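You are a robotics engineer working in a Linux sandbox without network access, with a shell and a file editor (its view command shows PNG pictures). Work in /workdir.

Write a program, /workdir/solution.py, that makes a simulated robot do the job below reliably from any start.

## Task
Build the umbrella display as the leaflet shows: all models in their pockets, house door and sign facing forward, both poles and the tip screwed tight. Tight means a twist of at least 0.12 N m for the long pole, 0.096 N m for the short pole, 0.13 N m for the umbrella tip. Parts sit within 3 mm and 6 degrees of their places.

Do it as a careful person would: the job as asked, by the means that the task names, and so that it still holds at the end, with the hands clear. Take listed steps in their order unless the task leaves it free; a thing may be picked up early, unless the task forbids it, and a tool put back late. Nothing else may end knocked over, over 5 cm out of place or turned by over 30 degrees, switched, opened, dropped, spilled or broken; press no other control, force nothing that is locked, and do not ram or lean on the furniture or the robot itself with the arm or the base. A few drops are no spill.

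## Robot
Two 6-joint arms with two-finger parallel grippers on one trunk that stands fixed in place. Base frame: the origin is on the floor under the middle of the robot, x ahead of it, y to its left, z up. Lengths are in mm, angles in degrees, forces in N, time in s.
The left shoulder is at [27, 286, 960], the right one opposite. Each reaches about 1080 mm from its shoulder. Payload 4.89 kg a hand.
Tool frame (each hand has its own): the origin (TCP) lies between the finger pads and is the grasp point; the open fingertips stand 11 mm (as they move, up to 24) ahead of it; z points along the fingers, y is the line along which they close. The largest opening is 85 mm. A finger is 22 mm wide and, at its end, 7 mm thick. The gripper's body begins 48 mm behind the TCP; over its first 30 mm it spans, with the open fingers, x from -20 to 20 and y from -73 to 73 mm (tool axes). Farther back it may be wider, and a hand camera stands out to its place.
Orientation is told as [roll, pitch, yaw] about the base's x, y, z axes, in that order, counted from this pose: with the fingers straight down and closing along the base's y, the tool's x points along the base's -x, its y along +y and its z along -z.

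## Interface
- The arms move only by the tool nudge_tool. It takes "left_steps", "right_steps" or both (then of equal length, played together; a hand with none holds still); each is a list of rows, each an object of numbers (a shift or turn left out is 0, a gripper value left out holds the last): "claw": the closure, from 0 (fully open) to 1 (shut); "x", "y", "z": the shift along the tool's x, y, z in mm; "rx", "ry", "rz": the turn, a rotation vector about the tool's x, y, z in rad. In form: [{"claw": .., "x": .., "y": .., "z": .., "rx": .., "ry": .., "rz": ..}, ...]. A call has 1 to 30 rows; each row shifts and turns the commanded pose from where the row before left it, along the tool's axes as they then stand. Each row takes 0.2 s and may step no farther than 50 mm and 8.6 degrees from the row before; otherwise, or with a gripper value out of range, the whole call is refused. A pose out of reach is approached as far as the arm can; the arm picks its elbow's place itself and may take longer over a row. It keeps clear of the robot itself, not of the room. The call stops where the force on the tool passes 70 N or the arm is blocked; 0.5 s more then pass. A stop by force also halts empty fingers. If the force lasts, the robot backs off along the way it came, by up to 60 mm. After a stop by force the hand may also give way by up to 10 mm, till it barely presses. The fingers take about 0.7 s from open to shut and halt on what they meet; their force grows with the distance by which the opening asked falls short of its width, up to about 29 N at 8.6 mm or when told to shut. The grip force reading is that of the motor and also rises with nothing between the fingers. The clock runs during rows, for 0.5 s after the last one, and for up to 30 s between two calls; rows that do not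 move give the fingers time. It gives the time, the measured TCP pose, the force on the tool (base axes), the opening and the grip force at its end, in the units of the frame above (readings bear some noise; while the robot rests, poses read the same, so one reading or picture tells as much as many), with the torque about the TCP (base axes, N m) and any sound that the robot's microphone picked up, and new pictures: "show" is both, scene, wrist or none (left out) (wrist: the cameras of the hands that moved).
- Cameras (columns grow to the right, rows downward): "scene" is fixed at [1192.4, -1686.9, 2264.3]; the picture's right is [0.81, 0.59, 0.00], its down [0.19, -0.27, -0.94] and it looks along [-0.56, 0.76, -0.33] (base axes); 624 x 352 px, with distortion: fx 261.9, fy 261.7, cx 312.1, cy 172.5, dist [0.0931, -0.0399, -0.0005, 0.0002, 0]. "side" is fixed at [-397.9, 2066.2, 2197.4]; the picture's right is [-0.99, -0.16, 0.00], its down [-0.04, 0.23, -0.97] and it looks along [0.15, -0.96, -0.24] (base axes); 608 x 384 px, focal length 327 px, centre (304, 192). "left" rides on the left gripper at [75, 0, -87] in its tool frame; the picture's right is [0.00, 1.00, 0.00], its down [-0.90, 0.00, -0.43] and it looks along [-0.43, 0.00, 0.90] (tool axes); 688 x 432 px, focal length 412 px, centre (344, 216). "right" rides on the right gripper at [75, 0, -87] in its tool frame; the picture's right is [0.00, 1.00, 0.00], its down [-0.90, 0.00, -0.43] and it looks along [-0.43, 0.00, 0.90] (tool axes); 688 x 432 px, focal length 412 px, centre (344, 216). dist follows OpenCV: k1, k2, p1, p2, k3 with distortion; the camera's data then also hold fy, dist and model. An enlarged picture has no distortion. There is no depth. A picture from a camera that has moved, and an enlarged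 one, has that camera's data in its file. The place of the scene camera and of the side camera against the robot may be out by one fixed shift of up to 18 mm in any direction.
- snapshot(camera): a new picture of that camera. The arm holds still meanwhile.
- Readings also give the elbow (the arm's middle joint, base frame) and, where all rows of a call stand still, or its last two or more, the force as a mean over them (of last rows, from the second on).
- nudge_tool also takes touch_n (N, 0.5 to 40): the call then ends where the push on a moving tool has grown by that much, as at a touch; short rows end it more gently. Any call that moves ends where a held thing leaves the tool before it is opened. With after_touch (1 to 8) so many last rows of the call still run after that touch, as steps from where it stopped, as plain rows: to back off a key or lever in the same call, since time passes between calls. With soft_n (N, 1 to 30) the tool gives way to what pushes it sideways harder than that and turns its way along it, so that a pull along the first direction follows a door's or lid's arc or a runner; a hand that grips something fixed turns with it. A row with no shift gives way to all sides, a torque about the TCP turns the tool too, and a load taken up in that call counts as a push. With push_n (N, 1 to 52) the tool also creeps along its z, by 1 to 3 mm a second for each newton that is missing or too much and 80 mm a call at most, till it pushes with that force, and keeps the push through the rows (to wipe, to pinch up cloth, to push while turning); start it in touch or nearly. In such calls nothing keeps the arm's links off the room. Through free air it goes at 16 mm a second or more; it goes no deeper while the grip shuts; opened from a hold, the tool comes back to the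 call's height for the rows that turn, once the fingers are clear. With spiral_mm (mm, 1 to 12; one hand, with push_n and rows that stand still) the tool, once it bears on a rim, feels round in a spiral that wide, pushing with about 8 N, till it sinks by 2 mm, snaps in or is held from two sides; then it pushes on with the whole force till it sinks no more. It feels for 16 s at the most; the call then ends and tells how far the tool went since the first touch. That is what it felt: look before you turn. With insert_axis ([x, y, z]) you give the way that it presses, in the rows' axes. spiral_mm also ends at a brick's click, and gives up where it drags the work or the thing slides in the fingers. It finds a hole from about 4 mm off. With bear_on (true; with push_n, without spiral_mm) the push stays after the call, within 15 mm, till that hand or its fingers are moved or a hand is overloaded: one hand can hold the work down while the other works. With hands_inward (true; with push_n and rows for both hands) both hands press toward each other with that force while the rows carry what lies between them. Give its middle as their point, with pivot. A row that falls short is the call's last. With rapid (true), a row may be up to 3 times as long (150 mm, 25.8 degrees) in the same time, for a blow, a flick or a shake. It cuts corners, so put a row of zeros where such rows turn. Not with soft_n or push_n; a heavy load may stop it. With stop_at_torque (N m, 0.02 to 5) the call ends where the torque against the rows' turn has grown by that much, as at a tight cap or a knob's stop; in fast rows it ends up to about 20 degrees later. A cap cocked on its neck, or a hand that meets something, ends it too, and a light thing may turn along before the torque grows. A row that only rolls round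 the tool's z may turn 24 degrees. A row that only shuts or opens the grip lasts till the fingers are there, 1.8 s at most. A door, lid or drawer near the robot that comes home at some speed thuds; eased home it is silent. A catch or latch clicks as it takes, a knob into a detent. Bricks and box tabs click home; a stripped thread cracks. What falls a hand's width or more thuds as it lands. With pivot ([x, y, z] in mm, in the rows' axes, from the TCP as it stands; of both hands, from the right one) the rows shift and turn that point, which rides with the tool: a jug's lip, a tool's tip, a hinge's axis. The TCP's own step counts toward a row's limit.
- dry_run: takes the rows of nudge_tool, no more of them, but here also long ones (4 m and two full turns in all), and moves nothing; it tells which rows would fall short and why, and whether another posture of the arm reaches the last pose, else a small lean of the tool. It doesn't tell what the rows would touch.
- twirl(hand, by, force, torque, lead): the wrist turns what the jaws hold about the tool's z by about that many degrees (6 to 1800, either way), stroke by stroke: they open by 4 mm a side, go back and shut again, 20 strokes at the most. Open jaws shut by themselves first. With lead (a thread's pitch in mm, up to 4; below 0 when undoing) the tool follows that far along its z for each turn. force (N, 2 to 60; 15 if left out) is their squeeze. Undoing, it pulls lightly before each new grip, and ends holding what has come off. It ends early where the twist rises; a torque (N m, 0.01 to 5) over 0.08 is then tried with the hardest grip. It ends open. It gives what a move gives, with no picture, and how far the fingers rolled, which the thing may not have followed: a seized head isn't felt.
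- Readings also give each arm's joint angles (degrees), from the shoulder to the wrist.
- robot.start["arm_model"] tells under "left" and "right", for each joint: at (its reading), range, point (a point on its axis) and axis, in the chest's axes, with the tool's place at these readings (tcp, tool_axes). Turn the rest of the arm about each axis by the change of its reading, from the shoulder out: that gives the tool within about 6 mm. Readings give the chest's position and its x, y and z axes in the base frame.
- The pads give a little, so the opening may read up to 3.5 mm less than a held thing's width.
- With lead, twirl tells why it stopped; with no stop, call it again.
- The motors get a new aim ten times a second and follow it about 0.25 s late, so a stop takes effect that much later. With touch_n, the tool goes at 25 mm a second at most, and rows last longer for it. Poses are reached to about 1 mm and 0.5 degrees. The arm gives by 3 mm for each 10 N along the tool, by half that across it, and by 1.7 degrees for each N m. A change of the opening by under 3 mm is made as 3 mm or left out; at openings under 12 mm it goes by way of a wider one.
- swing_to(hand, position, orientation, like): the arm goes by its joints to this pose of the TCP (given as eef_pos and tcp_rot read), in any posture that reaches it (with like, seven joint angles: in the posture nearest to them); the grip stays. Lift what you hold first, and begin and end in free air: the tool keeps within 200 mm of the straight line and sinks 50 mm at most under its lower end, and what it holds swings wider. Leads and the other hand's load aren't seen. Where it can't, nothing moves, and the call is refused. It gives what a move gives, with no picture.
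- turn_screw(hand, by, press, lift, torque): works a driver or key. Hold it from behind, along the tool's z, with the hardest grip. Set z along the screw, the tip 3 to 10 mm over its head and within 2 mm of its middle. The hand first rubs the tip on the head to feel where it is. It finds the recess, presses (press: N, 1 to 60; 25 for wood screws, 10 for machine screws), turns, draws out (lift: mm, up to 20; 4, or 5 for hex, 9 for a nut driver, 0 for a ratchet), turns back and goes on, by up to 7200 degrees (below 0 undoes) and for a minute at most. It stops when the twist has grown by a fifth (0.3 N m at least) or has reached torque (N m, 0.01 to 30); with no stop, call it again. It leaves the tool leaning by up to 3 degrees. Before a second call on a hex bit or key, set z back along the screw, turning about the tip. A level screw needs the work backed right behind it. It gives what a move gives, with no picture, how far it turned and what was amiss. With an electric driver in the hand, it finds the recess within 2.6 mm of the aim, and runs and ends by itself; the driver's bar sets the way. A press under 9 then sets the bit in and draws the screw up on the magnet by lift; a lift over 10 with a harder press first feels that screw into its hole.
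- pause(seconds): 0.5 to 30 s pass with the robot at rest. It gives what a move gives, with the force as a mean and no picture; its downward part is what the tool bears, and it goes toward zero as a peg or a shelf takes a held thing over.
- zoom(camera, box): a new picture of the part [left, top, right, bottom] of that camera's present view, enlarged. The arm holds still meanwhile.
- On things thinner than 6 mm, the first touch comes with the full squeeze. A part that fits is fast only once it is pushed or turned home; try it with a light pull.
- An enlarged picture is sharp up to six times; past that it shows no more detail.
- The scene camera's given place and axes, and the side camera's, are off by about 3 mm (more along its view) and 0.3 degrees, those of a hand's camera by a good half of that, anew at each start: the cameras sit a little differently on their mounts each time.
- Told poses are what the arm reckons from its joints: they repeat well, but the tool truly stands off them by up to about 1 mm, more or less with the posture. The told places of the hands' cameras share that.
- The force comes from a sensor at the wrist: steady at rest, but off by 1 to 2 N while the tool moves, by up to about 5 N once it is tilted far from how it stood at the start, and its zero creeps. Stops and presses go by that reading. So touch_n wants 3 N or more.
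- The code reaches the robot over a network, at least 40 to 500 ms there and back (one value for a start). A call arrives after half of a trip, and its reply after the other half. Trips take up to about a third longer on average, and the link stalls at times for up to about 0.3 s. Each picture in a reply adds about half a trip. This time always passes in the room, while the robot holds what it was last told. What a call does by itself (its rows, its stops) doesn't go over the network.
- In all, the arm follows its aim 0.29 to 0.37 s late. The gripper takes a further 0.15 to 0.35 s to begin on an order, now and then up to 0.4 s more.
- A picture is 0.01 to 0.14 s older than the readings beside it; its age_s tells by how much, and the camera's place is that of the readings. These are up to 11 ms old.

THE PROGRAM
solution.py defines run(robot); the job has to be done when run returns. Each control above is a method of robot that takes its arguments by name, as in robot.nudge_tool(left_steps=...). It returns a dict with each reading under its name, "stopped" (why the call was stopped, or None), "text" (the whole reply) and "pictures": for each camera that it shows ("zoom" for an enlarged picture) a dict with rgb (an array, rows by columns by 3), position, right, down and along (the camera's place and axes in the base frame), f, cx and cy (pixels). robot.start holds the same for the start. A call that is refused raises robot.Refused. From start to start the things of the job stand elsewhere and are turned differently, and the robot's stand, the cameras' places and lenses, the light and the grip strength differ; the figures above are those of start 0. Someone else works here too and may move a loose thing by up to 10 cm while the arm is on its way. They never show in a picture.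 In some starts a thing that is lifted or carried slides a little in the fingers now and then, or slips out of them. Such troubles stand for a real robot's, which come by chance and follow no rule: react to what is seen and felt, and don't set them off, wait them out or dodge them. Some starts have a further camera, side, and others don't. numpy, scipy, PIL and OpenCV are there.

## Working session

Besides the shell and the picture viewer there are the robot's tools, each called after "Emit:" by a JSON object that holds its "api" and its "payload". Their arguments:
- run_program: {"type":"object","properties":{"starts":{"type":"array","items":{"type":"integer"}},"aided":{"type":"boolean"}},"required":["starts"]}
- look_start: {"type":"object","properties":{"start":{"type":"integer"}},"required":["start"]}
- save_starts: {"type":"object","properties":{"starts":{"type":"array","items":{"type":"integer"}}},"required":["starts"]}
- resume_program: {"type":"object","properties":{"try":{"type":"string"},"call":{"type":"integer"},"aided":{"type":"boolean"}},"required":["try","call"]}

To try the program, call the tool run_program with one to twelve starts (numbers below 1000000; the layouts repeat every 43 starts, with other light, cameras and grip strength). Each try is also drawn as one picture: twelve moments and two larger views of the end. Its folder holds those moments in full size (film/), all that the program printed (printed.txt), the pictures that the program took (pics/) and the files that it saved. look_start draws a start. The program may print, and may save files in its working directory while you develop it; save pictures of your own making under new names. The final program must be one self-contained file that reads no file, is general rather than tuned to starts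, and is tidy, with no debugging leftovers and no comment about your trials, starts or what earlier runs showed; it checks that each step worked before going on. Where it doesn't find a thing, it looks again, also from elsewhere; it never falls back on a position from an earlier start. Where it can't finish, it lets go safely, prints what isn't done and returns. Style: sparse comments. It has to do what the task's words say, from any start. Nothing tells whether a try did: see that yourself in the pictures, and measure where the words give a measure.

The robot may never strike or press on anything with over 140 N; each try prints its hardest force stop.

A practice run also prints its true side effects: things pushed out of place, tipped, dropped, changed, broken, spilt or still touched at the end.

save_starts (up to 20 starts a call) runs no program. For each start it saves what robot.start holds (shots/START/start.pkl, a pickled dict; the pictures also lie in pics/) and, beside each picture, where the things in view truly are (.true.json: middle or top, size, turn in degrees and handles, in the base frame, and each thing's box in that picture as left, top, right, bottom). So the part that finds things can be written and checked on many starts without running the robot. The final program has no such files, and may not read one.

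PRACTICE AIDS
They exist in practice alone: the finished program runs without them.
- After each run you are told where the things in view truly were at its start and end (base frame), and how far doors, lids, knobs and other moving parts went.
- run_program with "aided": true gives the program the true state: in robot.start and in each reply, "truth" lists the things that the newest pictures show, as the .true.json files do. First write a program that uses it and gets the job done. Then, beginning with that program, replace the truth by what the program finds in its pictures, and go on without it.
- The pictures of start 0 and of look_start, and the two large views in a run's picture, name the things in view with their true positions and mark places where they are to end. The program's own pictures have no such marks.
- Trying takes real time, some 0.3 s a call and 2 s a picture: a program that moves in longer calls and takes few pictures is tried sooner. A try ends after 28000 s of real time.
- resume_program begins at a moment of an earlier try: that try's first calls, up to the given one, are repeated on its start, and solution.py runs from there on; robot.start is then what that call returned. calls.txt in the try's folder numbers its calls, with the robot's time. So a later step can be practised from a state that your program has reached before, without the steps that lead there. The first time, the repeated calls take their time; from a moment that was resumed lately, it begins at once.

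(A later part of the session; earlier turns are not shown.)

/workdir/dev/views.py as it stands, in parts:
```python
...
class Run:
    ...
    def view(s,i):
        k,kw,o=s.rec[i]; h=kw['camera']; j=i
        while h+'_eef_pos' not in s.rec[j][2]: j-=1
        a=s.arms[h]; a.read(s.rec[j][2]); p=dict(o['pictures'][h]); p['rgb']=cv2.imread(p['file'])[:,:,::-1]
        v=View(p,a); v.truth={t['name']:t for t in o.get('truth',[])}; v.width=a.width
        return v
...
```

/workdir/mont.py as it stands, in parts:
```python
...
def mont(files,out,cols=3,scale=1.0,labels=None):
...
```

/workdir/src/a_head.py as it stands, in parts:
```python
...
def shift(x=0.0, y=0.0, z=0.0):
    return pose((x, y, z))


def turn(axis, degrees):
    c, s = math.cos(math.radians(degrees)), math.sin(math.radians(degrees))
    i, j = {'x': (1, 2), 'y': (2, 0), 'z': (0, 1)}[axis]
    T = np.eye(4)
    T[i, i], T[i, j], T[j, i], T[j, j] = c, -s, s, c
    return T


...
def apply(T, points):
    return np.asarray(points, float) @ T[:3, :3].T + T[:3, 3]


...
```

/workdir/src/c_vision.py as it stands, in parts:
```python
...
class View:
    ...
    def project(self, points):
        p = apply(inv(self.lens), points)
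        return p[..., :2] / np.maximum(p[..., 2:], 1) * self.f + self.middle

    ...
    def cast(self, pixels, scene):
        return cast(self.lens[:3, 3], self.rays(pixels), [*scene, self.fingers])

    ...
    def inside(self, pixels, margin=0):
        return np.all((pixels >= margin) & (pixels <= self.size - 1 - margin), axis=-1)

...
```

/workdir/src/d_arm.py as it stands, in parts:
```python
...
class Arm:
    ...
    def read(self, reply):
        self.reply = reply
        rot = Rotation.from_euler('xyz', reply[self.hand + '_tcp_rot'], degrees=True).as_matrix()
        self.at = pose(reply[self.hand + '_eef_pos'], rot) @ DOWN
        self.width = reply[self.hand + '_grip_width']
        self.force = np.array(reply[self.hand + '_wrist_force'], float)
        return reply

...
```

```bash
cd /workdir; cat > /tmp/r.py <<'E'
exec(open('dev/views.py').read())
ims=[];L=[]
for run in sorted(glob.glob('runs/022_*'))+['runs/021_start%d'%s for s in(1,2,4,6,7)]+['runs/020_start3']:
    try: R=Run(run)
    except FileNotFoundError: continue
    b=[t for k,kw,o in R.rec for t in o.get('truth',[]) if t['name']=='display base'][0]; B=shift(*b['centre'][:2],740)@turn('z',b['yaw'])
    xs,ys=np.arange(-650,-100,2),np.arange(400,0,-2)
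    P=apply(B,np.dstack([*np.meshgrid(xs,ys),np.zeros((len(ys),len(xs)))]))
    acc=np.zeros((len(ys),len(xs),3),np.uint8)
    for i in(6,10,14):
        v=R.view(i); px=v.project(P); ok=v.inside(px); ok[ok]=v.cast(px[ok],[])[2]<0
        acc[ok]=cv2.remap(np.ascontiguousarray(v.rgb[:,:,::-1]),px.astype(np.float32),None,1)[ok]
    for x in(-500,-400,-300): acc[:,(x+650)//2]=(0,0,255)
    for y in(100,200,300): acc[(400-y)//2]=(0,0,255)
    ims.append(acc);L.append(run[5:])
mont(ims,'pics/m.png',6,1,L)
E
python /tmp/r.py
```

```text
(no output)
```

View /workdir/pics/m.png

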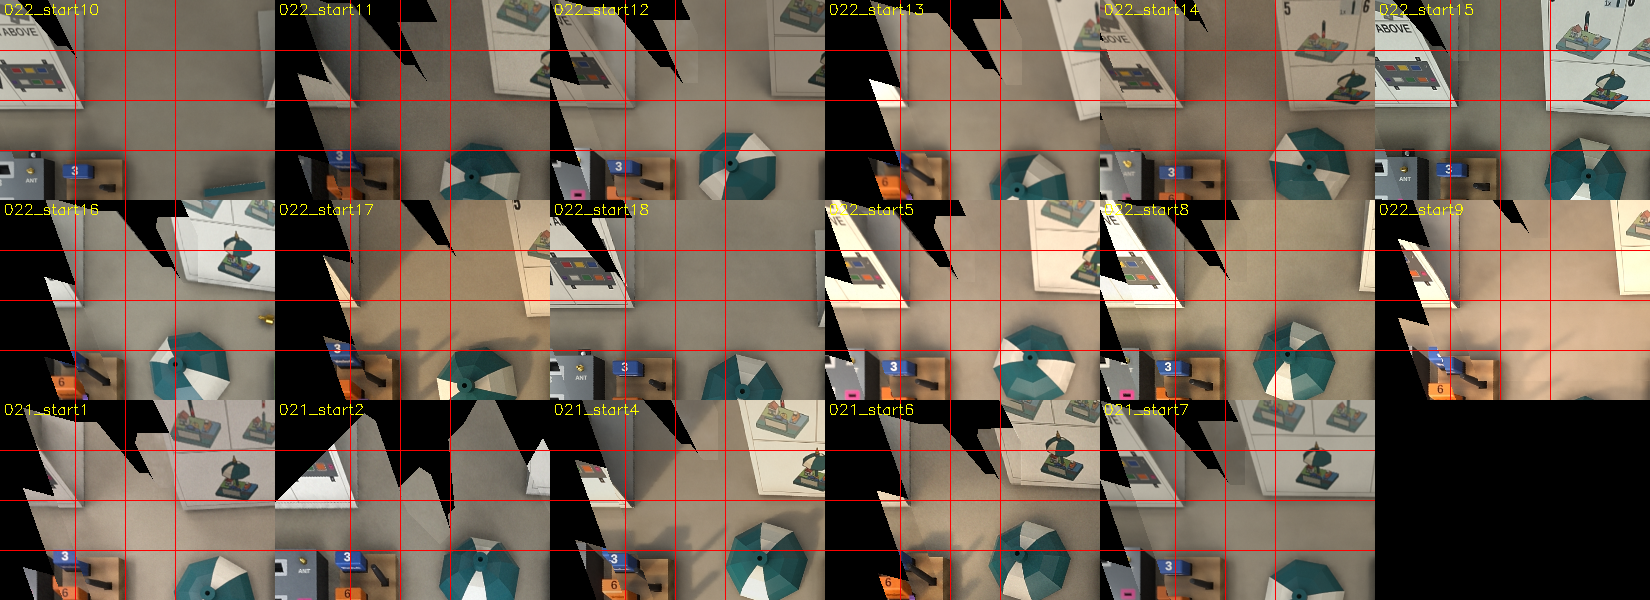

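```bash
cd /workdir && wc -l src/*.py && cat src/a_head.py src/b_shapes.py src/b_things.py
```

```text
   91 src/a_head.py
  122 src/b_shapes.py
  111 src/b_things.py
  196 src/c_vision.py
  203 src/c_world.py
  122 src/d_arm.py
  130 src/e_plan.py
  641 src/f_job.py
 1616 total
"""Builds the umbrella display. The left hand assembles; the right hand fetches what lies out of its reach."""
import math
from collections import namedtuple
from functools import cached_property, lru_cache
from itertools import product, takewhile

import cv2
import numpy as np
from numpy.lib.stride_tricks import sliding_window_view
from scipy.spatial import ConvexHull
from scipy.spatial.transform import Rotation

UP = np.array([0.0, 0.0, 1.0])
TABLE = 740.0


class Trouble(Exception):
    """A step did not work and has to be tried afresh."""


class BaseLost(Trouble):
    pass


# ---------------------------------------------------------------- poses

def pose(p=(0, 0, 0), rot=None):
    T = np.eye(4)
    T[:3, 3] = p
    if rot is not None:
        T[:3, :3] = rot
    return T


def shift(x=0.0, y=0.0, z=0.0):
    return pose((x, y, z))


def turn(axis, degrees):
    c, s = math.cos(math.radians(degrees)), math.sin(math.radians(degrees))
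    i, j = {'x': (1, 2), 'y': (2, 0), 'z': (0, 1)}[axis]
    T = np.eye(4)
    T[i, i], T[i, j], T[j, i], T[j, j] = c, -s, s, c
    return T


def twist(v):
    return pose(v[:3], Rotation.from_rotvec(v[3:]).as_matrix())


def untwist(T):
    return np.r_[T[:3, 3], Rotation.from_matrix(T[:3, :3]).as_rotvec()]


def inv(T):
    return pose(-T[:3, :3].T @ T[:3, 3], T[:3, :3].T)


def apply(T, points):
    return np.asarray(points, float) @ T[:3, :3].T + T[:3, 3]


def norm(v):
    return np.linalg.norm(v, axis=-1)


def angle(A, B):
    return math.degrees(math.acos(np.clip(((A[:3, :3] * B[:3, :3]).sum() - 1) / 2, -1, 1)))


def gap(A, B):
    return float(norm(A[:3, 3] - B[:3, 3]))


def heading(T):
    return math.degrees(math.atan2(T[1, 0], T[0, 0]))


def lean_of(T):
    """Degrees between the z axis of T and the upright line."""
    return math.degrees(math.acos(min(abs(T[2, 2]), 1)))


def between(A, B, step, swing=7.5):
    """Poses on the straight way from A (left out) to B."""
    v = untwist(inv(A) @ B)
    n = max(1, math.ceil(max(norm(v[:3]) / step, math.degrees(norm(v[3:])) / swing)))
    return [A @ twist(v * i / n) for i in range(1, n + 1)]


DOWN = turn('y', 180)


# ---------------------------------------------------------------- shapes

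ANY = (-999, 999)
PAINTS = {  # ranges of hue, of saturation and of brightness against the table
    'teal': ((152, 195), (0.17, 9), (0.1, 9)), 'green': ((62, 108), (0.2, 9), (0.2, 9)),
    'sky': ((197, 214), (0.13, 9), (0.2, 9)), 'blue': ((215, 248), (0.2, 9), (0.15, 9)),
    'red': ((-12, 15), (0.35, 9), (0.2, 9)), 'orange': ((16, 29), (0.6, 9), (0.2, 9)),
    'wood': ((23, 35), (0.35, 0.63), (0.3, 9)), 'brass': ((33, 62), (0.5, 9), (0.15, 9)),
    'white': (ANY, (-9, 0.3), (0.68, 9)), 'grey': (ANY, (-9, 0.2), (-9, 0.95)),
    'steel': (ANY, (-9, 0.35), ANY), 'black': (ANY, ANY, (-9, 0.5))}
PAINT_NAMES = list(PAINTS)


class Solid:
    """A convex piece of one paint."""

    def __init__(self, paint, corners):
        self.paint, self.corners = PAINT_NAMES.index(paint), np.array(corners, float)
        hull = ConvexHull(self.corners)
        planes, face = np.unique(hull.equations.round(5) + 0.0, axis=0, return_inverse=True)
        face = face.ravel()
        self.normals, self.offsets = planes[:, :3], planes[:, 3]
        self.centre = (self.corners.min(0) + self.corners.max(0)) / 2
        self.radius = norm(self.corners - self.centre).max()
        self.triangles = self.corners[hull.simplices]
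        self.edges = [(*self.corners[np.delete(hull.simplices[i], k)], self.normals[face[i]], self.normals[face[j]])
                      for i, row in enumerate(hull.neighbors) for k, j in enumerate(row) if face[i] < face[j]]

    def meet(self, origin, rays):
        """Indices of the unit rays that hit, and their depths."""
        v = self.centre - origin
        near = np.flatnonzero(v @ v - (rays @ v) ** 2 < self.radius ** 2)
        slope = rays[near] @ self.normals.T
        slope[slope == 0] = 1e-12
        t = -(self.normals @ origin + self.offsets) / slope
        enter, leave = np.where(slope < 0, t, -np.inf).max(1), np.where(slope > 0, t, np.inf).min(1)
        hit = (enter < leave) & (enter > 0)
        return near[hit], enter[hit]

    def skin(self, spacing):
        points = []
        for a, b, c in self.triangles:
            n = math.ceil(max(norm(b - a), norm(c - a), norm(c - b)) / spacing)
            i, j = np.nonzero(np.add.outer(np.arange(n + 1), np.arange(n + 1)) <= n)
            points.append(a + np.outer(i, b - a) / n + np.outer(j, c - a) / n)
        points = np.vstack(points)
        return points[np.unique(np.floor(points / spacing * 1.5), axis=0, return_index=True)[1]]


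class Model:
    def __init__(self, *solids):
        self.solids = solids
        self.corners = np.vstack([s.corners for s in solids])
        self.edges = np.array([e for s in solids for e in s.edges])
        self.centre = (self.corners.min(0) + self.corners.max(0)) / 2
        self.radius = norm(self.corners - self.centre).max()


def box(paint, x, y, z):
    """Each span is a pair, or a half width about the middle."""
    return Solid(paint, list(product(*[s if isinstance(s, tuple) else (-s, s) for s in (x, y, z)])))


def mirrored(paint, axis, corners):
    corners = np.array(corners, float)
    return Solid(paint, np.vstack([corners, corners * (1 - 2 * np.eye(3)[axis])]))


def lathe(paint, profile, sides=24, at=(0, 0), span=(0, 360)):
    angles = np.radians(np.arange(span[0], min(span[1] + 1, span[0] + 360), 360 / sides))
    return Solid(paint, [(at[0] + r * math.cos(a), at[1] + r * math.sin(a), z) for r, z in profile for a in angles])


def stud(foot, top, at=(0, 0)):
    return lathe('steel', [(3.9, foot), (3.9, top - 2), (3, top)], 12, at)


def cast(origin, rays, scene):
    """Depth, paint and owner of what each ray meets first among (model, pose) pairs."""
    depth, paint, owner = np.full(len(rays), np.inf), np.full(len(rays), -1), np.full(len(rays), -1)
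    for k, (model, T) in enumerate(scene):
        o = apply(inv(T), origin)
        d = rays @ T[:3, :3]
        v = model.centre - o
        near = np.flatnonzero(v @ v - (d @ v) ** 2 < model.radius ** 2)
        d = d[near]
        for solid in model.solids if len(near) else ():
            i, t = solid.meet(o, d)
            i = near[i]
            first = t < depth[i]
            i = i[first]
            depth[i], paint[i], owner[i] = t[first], solid.paint, k
    return depth, paint, owner


def fingertip(width):
    """How far the fingertips stand ahead of the TCP."""
    return math.sqrt(57.5 ** 2 - (width / 2 - 5.7) ** 2) - 33


@lru_cache(None)
def fingers(width):
    h, tip = width / 2, fingertip(width)
    solids = [box('black', 20, 42, (-100, -48))]
    for s in (1, -1):
        solids += [box('black', 11, (s * h, s * (h + 7)), (tip - 37, tip)),
                   box('black', 8, (s * (h + 7), s * (h + 13.5)), (tip - 40, tip - 6)),
                   mirrored('black', 0, [(x, s * y, z) for x, y, z in [
                       (14, h + 1, tip - 37), (14, h + 15, tip - 37), (14, h + 1, tip - 50), (14, h + 33, tip - 44),
                       (20, 10, -66), (14, 73, -66), (20, 10, -86), (14, 73, -86)]])]
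    return Model(*solids)


@lru_cache(None)
def hand_points(width):
    body = [box('black', (30, 100), 19, (-135, -83)), box('black', (-55, -30), 20, (-120, -82)),
            lathe('black', [(40, -100), (40, -190)], 12)]
    fine = [s.skin(3) for s in fingers(width).solids[1:] if s.radius < 25]
    coarse = [s.skin(7) for s in (*fingers(width).solids, *body) if s.radius >= 25]
    return np.vstack(fine + coarse)


# ---------------------------------------------------------------- the kit

Grip = namedtuple('Grip', 'axis point width depths cost', defaults=[0])  # axis None: round about z
X, Y, Z = range(3)
BASE_TOP, POCKET_FLOOR, STUD_Y, PEG_STEP, PITCH, THREAD_RUN = 20, 15, 20, 52, 1.25, 5


class Thing:
    """seat: its place on the base. entry: how far it sinks into its pocket or over its stud.
    period: the turn about z after which it looks the same (0: round). falls: other ways it can lie.
    two_faced: only its paint tells front from back. pegged: it comes standing on the pole board.
    rocks: tilted poses from which it drops upright when let go."""

    def __init__(self, name, key, solids, seat=None, entry=0, grips=(), period=360, falls=(), torque=0,
                 two_faced=False, pegged=False):
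        self.name, self.key, self.model = name, PAINT_NAMES.index(key), Model(*solids)
        self.seat, self.entry, self.grips, self.period, self.torque = seat, entry, grips, period, torque
        self.two_faced, self.pegged = two_faced, pegged
        self.stacked = seat is not None and seat[2, 3] >= BASE_TOP
        self.rests = [np.eye(4)] + [self.on_table(R) for R in falls]
        squat = abs(solids[0].corners[:, :2]).max(0).min() > 0.8 * self.model.centre[2]
        self.rocks = [self.on_table(turn(axis, a)) for axis in 'xy' for a in (28, -28) if squat and falls]
        keyed = max((s for s in solids if s.paint == self.key), key=lambda s: s.radius)
        self.anchor = keyed.centre
        self.skin = np.vstack([s.skin(8) for s in solids])
        self.pose, self.fixed, self.tight = None, False, False

    def on_table(self, R):
        return shift(z=-apply(R, self.model.corners)[:, 2].min()) @ R

    def headings(self, T, step):
        period = self.period if abs(T[2, 2]) > 0.99 else 360
        return range(0, period or 1, step)


def pocket(x, y):
    return box('teal', x, y, (19.9, 20.03))


def pole_grips(height, depth, length):
    return [Grip(None, (0, 0, height), 16, (depth, 5, 2, 0)),
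            Grip(None, (0, 0, 0.6 * height), 16, (5, 2, 0), 4), Grip(None, (0, 0, 9), 16, (5, 2, 0), 6),
            Grip(Z, (0, 0, length / 2), length, (4, 2), 9)]


def make_kit():
    sides = [turn('y', 90), turn('y', -90)]
    faces = [turn('x', 90), turn('x', -90)]
    over = [turn('x', 180)]
    dome = [(82.9, 1), (65.2, 21.2), (40.4, 36.6), (13.3, 42.2)]
    base = Thing('base', 'green', [
        box('teal', 100, 85, (0, 19.95)), box('green', (-100, 28.3), (-6.9, 85), (19.9, 20)),
        box('sky', (28.3, 100), (-6.9, 85), (19.9, 20)), box('grey', 100, (-47.6, -6.9), (19.9, 20)),
        pocket((-77, -31.1), (11, 52.7)), pocket((37.3, 67.2), (-0.1, 67.6)), pocket(36.9, (-42.1, -9.6)),
        pocket(55.6, (-77.1, -62)), stud(BASE_TOP, 39.2, (0, STUD_Y))])
    board = Thing('pole board', 'wood', [
        box('wood', 75, 24.8, (0, 10)),
        *[lathe('wood', [(3.6, 10), (3.6, 19)], 12, (x, 0)) for x in (-PEG_STEP, 0, PEG_STEP)]], period=180)
    parts = [
        Thing('house', 'red', [
            box('green', 22.1, 20.1, (1.2, 8)), box('white', 18, 15, (8, 32.1)),
            mirrored('red', Y, [(-19.9, 17, 32.1), (19.9, 17, 32.1), (0, 17, 46.9)]),
            box('teal', 4.1, (-15.3, -14), (8, 23.9)),
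            *[box('sky', x, (-15.3, -14), (17.5, 26)) for x in ((7.5, 14.6), (-14.6, -7.5))]],
            shift(-54, 31.9, POCKET_FLOOR), 5,
            [Grip(Y, (0, 0, 36), 34, (12, 7)), Grip(X, (0, 0, 32), 40, (12, 7), 2)],
            falls=[turn('y', 95), turn('y', -95), turn('x', 97), turn('x', -97), turn('y', 143), turn('y', -143)],
            two_faced=True),
        Thing('boat', 'orange', [
            box('sky', 14, 33.1, (1.1, 8)),
            mirrored('orange', X, [(x, y, z) for x, y in ((0, -30.4), (11.8, -5.6), (10.6, 27.9)) for z in (8, 19.3)]),
            box('white', 7.6, (-3.7, 15.9), (19.3, 30)), box('black', 7.9, (-4, 8), (23.6, 27.6))],
            shift(52.3, 33.8, POCKET_FLOOR), 5,
            [Grip(X, (0, 6, 26), 16, (4, 1)), Grip(X, (0, 2, 16), 23.5, (5, 2), 1), Grip(Y, (0, 0, 6), 66, (3, 0), 6)],
            falls=[turn('y', 104), turn('y', -104), *over]),
        Thing('sign', 'teal', [box('teal', 55.3, 7.1, (1.1, 40)), box('white', 53.5, (-7.2, -6), (7.4, 38.4))],
              shift(0, -69.7, POCKET_FLOOR), 5,
              [Grip(Y, (0, 0, 28), 14, (12, 7)), Grip(Y, (25, 0, 25), 14, (10,), 3), Grip(Y, (-25, 0, 25), 14, (10,), 3),
               Grip(Z, (0, 0, 20), 40, (4, 0), 6)], falls=faces + sides + over, two_faced=True),
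        Thing('car', 'blue', [
            box('grey', 36.2, 15.1, (1.2, 8)),
            mirrored('blue', Y, [(x, 12.7, z) for x, z in ((-34, 11.3), (33.8, 11.3), (-34, 21.3), (33.8, 18.9), (15.7, 22))]),
            mirrored('blue', Y, [(-24.3, 12.1, 20), (15.5, 12.1, 20), (-17.2, 11.6, 30.9), (6.1, 11.6, 30.9)]),
            mirrored('black', Y, [(12.8, 10, 23.3), (7.6, 10, 29.3), (5, 10, 26)]),
            mirrored('black', Y, [(-22.3, 10, 23.3), (-18.4, 10, 29.3), (-16, 10, 26)])],
            shift(0, -25.9, POCKET_FLOOR), 5,
            [Grip(Y, (-1, 0, 18), 26, (7, 3)), Grip(X, (0, 0, 6), 72, (3, 0), 6)],
            falls=[turn('x', 99), turn('x', -99), *over]),
        Thing('foot ring', 'brass', [lathe('brass', [(15.1, 0), (15.1, 10)], 32), lathe('black', [(4.5, 9), (4.5, 10.03)], 16),
                                     lathe('black', [(4.5, -0.03), (4.5, 1)], 16)],
              shift(0, STUD_Y, BASE_TOP), 19, [Grip(None, (0, 0, 5), 30, (2.5, 0))], 0, sides[:1]),
        Thing('long pole', 'teal', [lathe('teal', [(8, 0), (8, 70)]), stud(70, 79)],
              shift(0, STUD_Y, 30), 4, pole_grips(58, 12, 79), 0, sides[:1], torque=0.22, pegged=True),
        Thing('short pole', 'white', [lathe('white', [(8.1, 0), (8.1, 50)]), stud(50, 77)],
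              shift(0, STUD_Y, 100), 4, pole_grips(41, 10, 77), 0, sides[:1], torque=0.21, pegged=True),
        Thing('canopy', 'teal', [
            lathe('teal', dome, 8), *[lathe('white', [(r, z + 0.2) for r, z in dome], 8, span=(a, a + 45)) for a in (45, 225)],
            lathe('teal', [(13, 39), (13, 57)]), lathe('black', [(4.4, 50), (4.4, 57.03)], 16)],
            shift(0, STUD_Y, 111.2), 27, [Grip(None, (0, 0, 51), 26, (5.5, 2))], 180),
        Thing('tip', 'brass', [lathe('brass', [(8.8, 0), (8.8, 12.1), (3.9, 18.1)]), lathe('brass', [(3.9, 18.1), (2.9, 30)], 16),
                               lathe('black', [(4, -0.03), (4, 1)], 12)],
              shift(0, STUD_Y, 168), 4,
              [Grip(None, (0, 0, 7), 17.6, (4.5, 2, 0, -2.5)), Grip(None, (0, 0, 29), 8, (4,), 9), Grip(Z, (0, 0, 15), 30, (4, 2), 9)], 0, sides[:1], torque=0.2)]
    return base, board, parts


def make_leaflet():
    """The room that the leaning leaflet takes, from its front edge back."""
    return Thing('leaflet', 'white', [mirrored('white', X, [(225, -4, 0), (225, 115, 270), (225, 150, 270), (225, 200, 0)])])
```

```bash
cd /workdir && cat src/c_vision.py src/c_world.py
```

```text
# ---------------------------------------------------------------- pictures

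TABLE_TINT = np.array([1.08, 1.0, 0.87])
SIDE = 2  # pixels from an edge to where the paints on its two sides are read


def band(values, span, soft):
    return np.clip(np.minimum(values - span[0], span[1] - values) / soft + 0.5, 0, 1)


class View:
    def __init__(self, picture, arm):
        axes = Rotation.from_matrix(np.column_stack([picture[k] for k in ('right', 'down', 'along')])).as_matrix()
        self.told = pose(picture['position'], axes)
        self.f, self.middle = picture['f'], np.array([picture['cx'], picture['cy']]) - 0.5
        self.rgb, self.arm, self.tool = picture['rgb'], arm, arm.at
        self.size = np.array(self.rgb.shape[1::-1])
        self.fingers = (fingers(round(min(arm.width, 85))), arm.at)

    @property
    def lens(self):
        return self.told @ self.arm.lens_fix

    @cached_property
    def colour(self):
        return cv2.GaussianBlur((self.rgb * (TABLE_TINT / self.arm.table_colour)).astype(np.float32), (0, 0), 0.7)

    @cached_property
    def paints(self):
        """For each paint, how well each pixel fits it, from 0 to 1."""
        hue, saturation, value = cv2.split(cv2.cvtColor(self.colour, cv2.COLOR_RGB2HSV))
        hue[hue > 320] -= 360
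        return np.array([band(hue, h, 4) * band(saturation, s, 0.08) * band(value, v, 0.15)
                         for h, s, v in PAINTS.values()], np.float16)

    @cached_property
    def contrast(self):
        slope = np.dstack([cv2.Sobel(self.colour, -1, *d) for d in ((0, 1), (1, 0))])
        slope = norm(slope) / 4
        return cv2.dilate(slope / (slope + 0.12), np.ones((3, 3)))

    def project(self, points):
        p = apply(inv(self.lens), points)
        return p[..., :2] / np.maximum(p[..., 2:], 1) * self.f + self.middle

    def rays(self, pixels):
        d = np.column_stack([(pixels - self.middle) / self.f, np.ones(len(pixels))]) @ self.lens[:3, :3].T
        return d / norm(d)[:, None]

    def cast(self, pixels, scene):
        return cast(self.lens[:3, 3], self.rays(pixels), [*scene, self.fingers])

    def on_level(self, pixel, z):
        eye, ray = self.lens[:3, 3], self.rays(np.array([pixel]))[0]
        return eye + ray * (z - eye[2]) / min(ray[2], -1e-6)

    def scale(self, point):
        """Pixels to the millimetre."""
        return self.f / max(apply(inv(self.lens), point)[2], 1)

    def inside(self, pixels, margin=0):
        return np.all((pixels >= margin) & (pixels <= self.size - 1 - margin), axis=-1)

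    def index(self, pixels):
        p = np.clip(np.rint(pixels), 0, self.size - 1).astype(int)
        return p[..., 1], p[..., 0]


def outline(view, own, others):
    """Points on the visible edges of own, their normals in the picture and the paints on both sides."""
    eye, ends = view.lens[:3, 3], []
    for model, T in own:
        a, _, n1, n2 = model.edges.transpose(1, 0, 2)
        look = apply(inv(T), eye) - a
        front1, front2 = (look * n1).sum(1) > 0, (look * n2).sum(1) > 0
        ends.append(apply(T, model.edges[(front1 != front2) | (front1 & ((n1 * n2).sum(1) < 0.75)), :2]))
    ends = np.vstack(ends)
    along = np.diff(view.project(ends), axis=1)[:, 0]
    length = np.clip(norm(along), 1e-6, 700)
    total = np.cumsum(length)
    at = np.arange(1, total[-1], np.clip(total[-1] / 700, 2, 12))
    i = np.searchsorted(total, at)
    points = ends[i, 1] + (ends[i, 0] - ends[i, 1]) * ((total[i] - at) / length[i])[:, None]
    normals = along[i, ::-1] * (1, -1) / np.maximum(norm(along[i]), 1e-6)[:, None]
    pixels = view.project(points)
    seen = np.flatnonzero(view.inside(pixels, 4))
    seen = seen[view.cast(pixels[seen], own + others)[0] > norm(points[seen] - eye) - 0.25]
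    points, normals, pixels = points[seen], normals[seen], pixels[seen]
    sides = [view.cast(pixels + s * normals, own + others) for s in (-SIDE, SIDE)]
    free = np.all([owner != len(own + others) for _, _, owner in sides], axis=0)
    return points[free], normals[free], np.array([paint[free] for _, paint, _ in sides])


def edges(view, pixels, normals, paints, reach):
    """How far along each normal, within reach pixels, the picture has an edge between these paints, and how clearly."""
    if not len(pixels):
        return np.zeros((2, 0))
    k, distinct = 2 * SIDE, paints[0] != paints[1]
    steps = np.arange(-round(2 * reach) - k, round(2 * reach) + k + 1) / 2
    grid = (pixels[:, None] + steps[:, None] * normals[:, None]).astype(np.float32)
    colours = cv2.remap(view.colour, grid, None, cv2.INTER_LINEAR, borderMode=cv2.BORDER_REPLICATE)
    slope = np.pad(norm(colours[:, 4:] - colours[:, :-4]), ((0, 0), (2, 2)))
    before, here, after = slope[:, k - 1:-k - 1], slope[:, k:-k], slope[:, k + 1:1 - k]
    faint = 0.04 + 0.04 * np.minimum(colours[:, k:-k].max(2), 1)
    clear = here ** 2 / (here ** 2 + faint ** 2) * (here > before) * (here >= after)
    rows, columns = view.index(grid)
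    dark = 0.7 * band(colours.max(2), (-9, 0.25), 0.15)
    first, second = np.s_[:, :-2 * k], np.s_[:, 2 * k:]
    for paint, near, far in ((paints[0], first, second), (paints[1], second, first)):
        like = view.paints[paint[:, None], rows, columns].astype(np.float32)
        clear *= np.where(paint[:, None] >= 0, np.maximum(0.15 + 0.85 * like, dark)[near], 1)
        clear *= np.where(((paint >= 0) & distinct)[:, None], 1 - 0.6 * like[far], 1)
    i, j = np.arange(len(pixels)), (clear * (1 - 0.5 * (steps[k:-k] / (reach + 0.5)) ** 2)).argmax(1)
    bend = np.minimum(before[i, j] - 2 * here[i, j] + after[i, j], -1e-6)
    return steps[k:-k][j] + np.clip((before[i, j] - after[i, j]) / bend / 4, -0.3, 0.3), clear[i, j]


def trace(view, own, others, reach):
    """Outline points, their normals, where the picture has that edge along each normal, how clearly,
    and whether the paint changes there."""
    points, normals, paints = outline(view, own, others)
    pixels, distinct = view.project(points), paints[0] != paints[1]
    scale = view.scale(apply(own[0][1], own[0][0].centre))
    offset, clear = edges(view, pixels, normals, paints, np.clip(reach * scale, 1.5, 40))
    return points, normals, (pixels * normals).sum(1) + offset, clear, distinct


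def stayed(before, after, model, hold):
    """The share of a load's crosswise edges that two views from the same hand show at the same pixels."""
    points, normals, paints = outline(before, [(model, before.tool @ hold)], [])
    (was, clear), (now, still) = (edges(v, before.project(points), normals, 0 * paints - 1, 3) for v in (before, after))
    weight = normals[:, 1] ** 2 * (clear > 0.5)
    return weight @ ((abs(now - was) < 0.8) & (still > 0.25)) / max(weight.sum(), 1)


def align(views, own, others, frame, spread, reaches=(4, 2, 1, 0.6), arm=None):
    """The rigid move that lays own on its edges in the views; spread is its likely size along and about
    the axes of frame (mm, degrees). With arm, the mounting of that arm's camera is solved for as well."""
    stiffness = 1 / np.r_[spread[:3], np.radians(spread[3:]), [2.5] * 3, [0.006] * 3] ** 2
    state = np.r_[np.zeros(6), untwist(arm.lens_fix) if arm else np.zeros(6)]
    move = np.eye(4)
    for reach in reaches:
        traces = [trace(view, [(model, move @ T) for model, T in own], others, reach) for view in views]
        traces = [(view, apply(inv(move), points), normals, target, clear * np.where(distinct, 1, 0.5 * (reach <= 2)))
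                  for view, (points, normals, target, clear, distinct) in zip(views, traces) if len(points) > 8]
        for _ in range(4):
            H, g = np.diag(stiffness), -stiffness * state
            for view, points, normals, target, weight in traces:
                world = apply(move, points)
                p = apply(inv(view.lens), world)
                size = p[:, 2] / view.f
                error = (target - (view.project(world) * normals).sum(1)) * size
                across = np.column_stack([normals, -(normals * p[:, :2]).sum(1) / p[:, 2]])
                local = across @ view.lens[:3, :3].T @ frame[:3, :3]
                J = np.hstack([local, np.cross(apply(inv(frame), world) - state[:3], local), -across, -np.cross(p, across)])
                J[:, 6:] *= view.arm is arm
                w = weight / (1 + (error / np.maximum(reach / 3, 0.5 * size)) ** 2) ** 2 / (0.2 ** 2 + (0.4 * size) ** 2)
                w = w * min(1, 60 / len(w))
                H, g = H + J.T @ (w[:, None] * J), g + J.T @ (w * error)
            state = state + np.linalg.solve(H, g)
            move = frame @ twist(state[:6]) @ inv(frame)
            if arm:
                arm.lens_fix = twist(state[6:])
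    return move


def window(view, model, T, cells):
    """A square grid of pixels round the model."""
    centre = apply(T, model.centre)
    step = 2.3 * model.radius * view.scale(centre) / cells
    grid = np.dstack(np.meshgrid(*[np.arange(cells) - (cells - 1) / 2] * 2)).reshape(-1, 2)
    return view.project(centre) + grid * step, step


def agreement(views, model, T, others):
    """How well the views bear out the model at T, from 0 to 1, and how many views' worth of it they show."""
    colour, found, sought, shown = np.zeros((2, len(PAINTS))), 0.0, 1e-6, 0.0
    for view in views:
        pixels, _ = window(view, model, T, 56)
        whole = (cast(view.lens[:3, 3], view.rays(pixels), [(model, T)])[2] == 0).sum()
        pixels = pixels[view.inside(pixels)]
        _, paint, owner = view.cast(pixels, [(model, T)] + others)
        pixels, paint = pixels[owner == 0], paint[owner == 0]
        if len(pixels) < 0.15 * whole + 1:
            continue
        shown += len(pixels) / whole
        colour += [np.bincount(paint, w, len(PAINTS)) for w in (view.paints[(paint, *view.index(pixels))], None)]
        points, normals, target, clear, distinct = trace(view, [(model, T)], others, 1.2)
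        near = abs(target - (view.project(points) * normals).sum(1)) < 0.7 + 0.5 * view.scale(apply(T, model.centre))
        weight = np.where(distinct, 1, 0.25)
        found += weight @ (near & (clear > np.where(distinct, 0.12, 0.3)))
        sought += weight.sum()
    share = np.sqrt(colour[1])
    return (colour[0] / np.maximum(share, 1)).sum() / max(share.sum(), 1) * found / sought, shown


# ---------------------------------------------------------------- finding things

GOOD = 0.45  # agreement at which a thing counts as seen
RESTING, LEANING = (6, 6, 0.8, 0.5, 0.5, 12), (6, 6, 5, 12, 12, 12)


def blobs(thing, view, others):
    """Middles of the patches in the thing's main paint that nothing known accounts for."""
    grid = np.dstack(np.meshgrid(np.arange(1.5, view.size[0], 4), np.arange(1.5, view.size[1], 4)))
    _, paint, owner = view.cast(grid.reshape(-1, 2), others)
    taken = ((paint == thing.key) | (paint == PAINT_NAMES.index('white')) | (owner == len(others))).reshape(grid.shape[:2])
    mask = view.paints[thing.key] > 0.5
    if PAINT_NAMES[thing.key] == 'white':
        grey = np.clip(view.colour[..., 2] * 110, 0, 255).astype(np.uint8)
        mask &= grey > 1.12 * cv2.medianBlur(grey, 71)
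    mask &= cv2.resize(cv2.dilate(taken.astype(np.uint8), np.ones((2, 2))), view.size, interpolation=cv2.INTER_NEAREST) == 0
    _, _, stats, middles = cv2.connectedComponentsWithStats(cv2.morphologyEx(mask.astype(np.uint8), cv2.MORPH_OPEN, np.ones((3, 3))))
    found = []
    for area, middle in zip(stats[1:, 4], middles[1:]):
        spot = view.on_level(middle, TABLE + 15)
        share = area / (thing.model.radius * view.scale(spot)) ** 2
        if 0.07 < share < 12 and 150 < spot[0] < 1200 and abs(spot[1]) < 800:
            found.append((-min(share, 1), tuple(middle)))
    return [np.array(middle) for _, middle in sorted(found)[:8]]


def support(points, scene):
    """The level of the table, the pole board or the base at these points."""
    level = np.full(np.shape(points)[:-1], TABLE)
    for model, T in scene:
        slab = model.solids[0].corners
        if len(slab) == 8 and slab[:, 2].max() <= BASE_TOP and slab[:, 0].max() > 70:
            over = np.all(abs(apply(inv(T), points)[..., :2]) < slab[:, :2].max(0) - 3, axis=-1)
            level[over] = TABLE + round(slab[:, 2].max())
    return level[()]


def guesses(thing, view, middle, others, rests, cells=30, slack=5):
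    """Scored poses of the thing round a patch, by sliding its silhouettes over the picture."""
    levels = {TABLE} | {support(view.on_level(middle, TABLE + z), others) for z in (15, 30, 45)}
    step = 2.4 * norm(thing.model.corners - thing.anchor).max() * view.scale(view.on_level(middle, TABLE + 25)) / cells
    n = cells + 2 * slack
    grid = middle + (np.dstack(np.meshgrid(np.arange(n), np.arange(n))) - (n - 1) / 2) * step
    known = view.inside(grid) & (view.cast(grid.reshape(-1, 2), [])[2] < 0).reshape(n, n)
    paints = sorted({s.paint for s in thing.model.solids})
    layers = np.where(known, [view.paints[p][view.index(grid)] for p in paints] + [view.contrast[view.index(grid)]], 0.25)
    patches = sliding_window_view(layers.astype(np.float32), (cells, cells), (1, 2)).transpose(1, 2, 0, 3, 4)
    patches = patches.reshape((2 * slack + 1) ** 2, -1)
    rays = view.rays(grid[slack:-slack, slack:-slack].reshape(-1, 2))
    scored = []
    for level, rest in product(levels, rests):
        for yaw in thing.headings(rest, 15):
            T = turn('z', yaw) @ rest
            anchor = apply(T, thing.anchor)
            T = pose(view.on_level(middle, level + anchor[2]) - anchor) @ T
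            paint = cast(view.lens[:3, 3], rays, [(thing.model, T)])[1].reshape(cells, cells)
            own = np.array([paint == p for p in paints], np.float32)
            roots = np.sqrt(own.sum((1, 2)))
            body = (paint >= 0).astype(np.uint8)
            rim = cv2.dilate(body, np.ones((3, 3))) - body
            weights = own / (np.maximum(roots, 1) * max(roots.sum(), 1))[:, None, None]
            weights[paints.index(thing.key)] -= 0.6 * rim / max(rim.sum(), 1) * (PAINT_NAMES[thing.key] != 'white')
            edge = body - cv2.erode(body, np.ones((3, 3))) + rim
            score = patches @ np.concatenate([weights.ravel(), 0.5 * edge.ravel() / max(edge.sum(), 1)]).astype(np.float32)
            offset = np.array(divmod(score.argmax(), 2 * slack + 1))[::-1] - slack
            T = pose(view.on_level(middle + offset * step, level + anchor[2]) - apply(T, thing.anchor)) @ T
            scored.append((score.max() - 0.15 * (support(apply(T, thing.model.centre), others) != level), T))
    return scored


def facing(thing, T, views, others):
    """Square millimetres of picture that speak for T rather than T turned half round, less those against."""
    vote = 0
    for view in views:
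        pixels, step = window(view, thing.model, T, 90)
        pixels = pixels[view.inside(pixels)]
        (_, a, first), (_, b, second) = (view.cast(pixels, [(thing.model, U)] + others) for U in (T, T @ turn('z', 180)))
        differ = (first == 0) & (second == 0) & (a != b)
        cells = view.index(pixels[differ])
        like = view.paints[(a[differ], *cells)].astype(float) - view.paints[(b[differ], *cells)]
        vote += like.sum() * (step / view.scale(T[:3, 3])) ** 2
    return vote


def levelled(thing, T):
    """T with a slight lean from a resting pose taken out."""
    up = T[:3, :3] @ max((R[2, :3] for R in thing.rests), key=lambda v: v @ T[2, :3])
    if not thing.period and abs(T[2, 2]) < 0.5:
        up = UP - T[:3, 2] * T[2, 2]
    if up[2] < math.cos(math.radians(3)):
        return T
    centre = pose(apply(T, thing.model.centre))
    return centre @ twist(np.r_[0, 0, 0, np.cross(up, UP)]) @ inv(centre) @ T


def refine(thing, T, views, others, spread=RESTING):
    """The pose near T that fits best, and its agreement."""
    centre = apply(T, thing.model.centre)
    views = [v for v in views if v.inside(v.project(centre), -thing.model.radius * v.scale(centre) / 2)]
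    if not views:
        return 0, T
    start = levelled(thing, T)
    T = align(views, [(thing.model, start)], others, pose(centre), spread, (6, 3, 1.5, 0.8, 0.6)) @ start
    if not thing.period:
        T = T @ turn('z', -heading(inv(start) @ T))
    if thing.two_faced and facing(thing, T, views, others) < -5:
        T = T @ turn('z', 180)
    score, shown = agreement(views, thing.model, T, others)
    corners = apply(T, thing.model.corners)
    sunk = (support(corners, others) - corners[:, 2]).max() > 7.5
    return score * min(1, shown / 0.5) * (not sunk), T


def search(thing, views, others, hints=(), fallen=False):
    """The best agreement and pose of the thing anywhere in the views."""
    rests = thing.rests if fallen else thing.rests[:1]
    scored = [g for view in views for middle in blobs(thing, view, others) for g in guesses(thing, view, middle, others, rests)]
    tries = []
    for _, T in sorted(scored, key=lambda g: -g[0]):
        if len(tries) < (10 if fallen else 6) and all(gap(T, U) > 12 or angle(T, U) > 25 for U in tries):
            tries.append(T)
    return max((refine(thing, T, views, others) for T in [*hints, *tries]), key=lambda r: r[0], default=(0, None))


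def table_points(views, points, scene):
    """For each view: where it shows these points of the table top, and whether nothing known hides them."""
    for view in views:
        pixels = view.project(points)
        free = view.inside(pixels, 2)
        free[free] = view.cast(pixels[free], scene)[2] < 0
        yield view, pixels, free


def find_leaflet(views, base, scene):
    """The leaflet's front edge is the long straight line on the table behind the base."""
    xs, ys = np.arange(-400, 401, 8), np.arange(70, 330)
    points = apply(base, np.dstack([*np.meshgrid(xs, ys), np.zeros((len(ys), len(xs)))]))
    total, count = np.zeros((2, len(ys) - 2, len(xs)), np.float32)
    for view, pixels, free in table_points(views, points, scene):
        grey = np.log(cv2.remap(view.colour.mean(2), pixels.astype(np.float32), None, cv2.INTER_LINEAR) + 0.05)
        free = cv2.erode(free.astype(np.uint8), np.ones((9, 3)))[1:-1]
        total += np.clip(grey[2:] - grey[:-2], -0.1, 0.1) * free
        count += free
    slope, lines = total / (count + 0.5), []
    for yaw in np.arange(-20, 20.1, 0.5):
        shear = np.array([[1, 0, 0], [8 * math.tan(math.radians(yaw)), 1, -400 * math.tan(math.radians(yaw))]])
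        sheared = cv2.warpAffine(slope, shear, slope.shape[::-1], flags=cv2.INTER_LINEAR | cv2.WARP_INVERSE_MAP)
        strength = abs(cv2.blur(sheared, (53, 1)))[55:200, 30:-30]
        lines.append((strength.max(), yaw, strength))
    top, yaw, strength = max(lines, key=lambda line: line[0])
    row = np.flatnonzero(strength.max(1) > 0.6 * top)[0]
    x = xs[30 + strength.max(0).argmax()]
    return base @ shift(x, ys[56 + row] + x * math.tan(math.radians(yaw))) @ turn('z', yaw)


# ---------------------------------------------------------------- free room

MAP_ORIGIN, MAP_SIZE = np.array([100, -850]), np.array([1200, 1800])
MARGINS = (1, 2, 4, 7, 12, 25, 60)
CLUTTER_HEIGHT = 75


def find_clutter(views, scene):
    """Cells of the map where every view shows something coloured that is not part of the kit."""
    grid = np.dstack(np.meshgrid(*[np.arange(2.5, n, 5) for n in MAP_SIZE], indexing='ij')) + MAP_ORIGIN
    votes = np.zeros((2, *grid.shape[:2]))
    coloured = [PAINT_NAMES.index(p) for p in ('wood', 'red', 'orange', 'blue', 'black')]
    for view, pixels, free in table_points(views, np.dstack([grid, np.full(grid.shape[:2], TABLE)]), scene):
        free = cv2.erode(free.astype(np.uint8), np.ones((3, 3)))
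        votes += [free * (view.paints[coloured].max(0)[view.index(pixels)] > 0.4), free]
    mask = cv2.morphologyEx((votes[0] > 0.6 * votes[1]).astype(np.uint8), cv2.MORPH_OPEN, np.ones((4, 4)))
    return cv2.resize(mask, MAP_SIZE[::-1], interpolation=cv2.INTER_NEAREST) > 0


class Room:
    """Heights of everything on the table, widened by each of the margins."""

    def __init__(self, scene, clutter):
        height = np.where(clutter, TABLE + CLUTTER_HEIGHT, TABLE).astype(np.float32)
        for model, T in scene:
            corners = apply(T, model.corners)[:, :2] - MAP_ORIGIN
            low, high = (np.clip(c, 0, MAP_SIZE - 1).astype(int) for c in (corners.min(0), corners.max(0) + 2))
            cells = np.mgrid[low[0]:high[0], low[1]:high[1]].reshape(2, -1)
            eye = np.r_[T[:2, 3], 1e5]
            rays = np.column_stack([cells.T + MAP_ORIGIN, np.full(cells.shape[1], T[2, 3])]) - eye
            rays /= norm(rays)[:, None]
            top = eye[2] + rays[:, 2] * cast(eye, rays, [(model, T)])[0]
            height[tuple(cells)] = np.maximum(height[tuple(cells)], top)
        self.heights = {}
        for before, margin in zip((0, *MARGINS), MARGINS):
            shape = cv2.MORPH_ELLIPSE if margin < 20 else cv2.MORPH_RECT
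            height = cv2.dilate(height, cv2.getStructuringElement(shape, (2 * (margin - before) + 1,) * 2))
            self.heights[margin] = height

    def above(self, points, margin, headroom):
        cells = np.clip(points[:, :2] - MAP_ORIGIN + 0.5, 0, MAP_SIZE - 1).astype(int)
        return bool((points[:, 2] > self.heights[margin][cells[:, 0], cells[:, 1]] + headroom).all())

    def clearance(self, points, headroom=1.4):
        """The widest margin, up to 12, that the points keep on a vertical way in and out; 0 if none."""
        return max(takewhile(lambda margin: self.above(points, margin, headroom), MARGINS[:5]), default=0)
```

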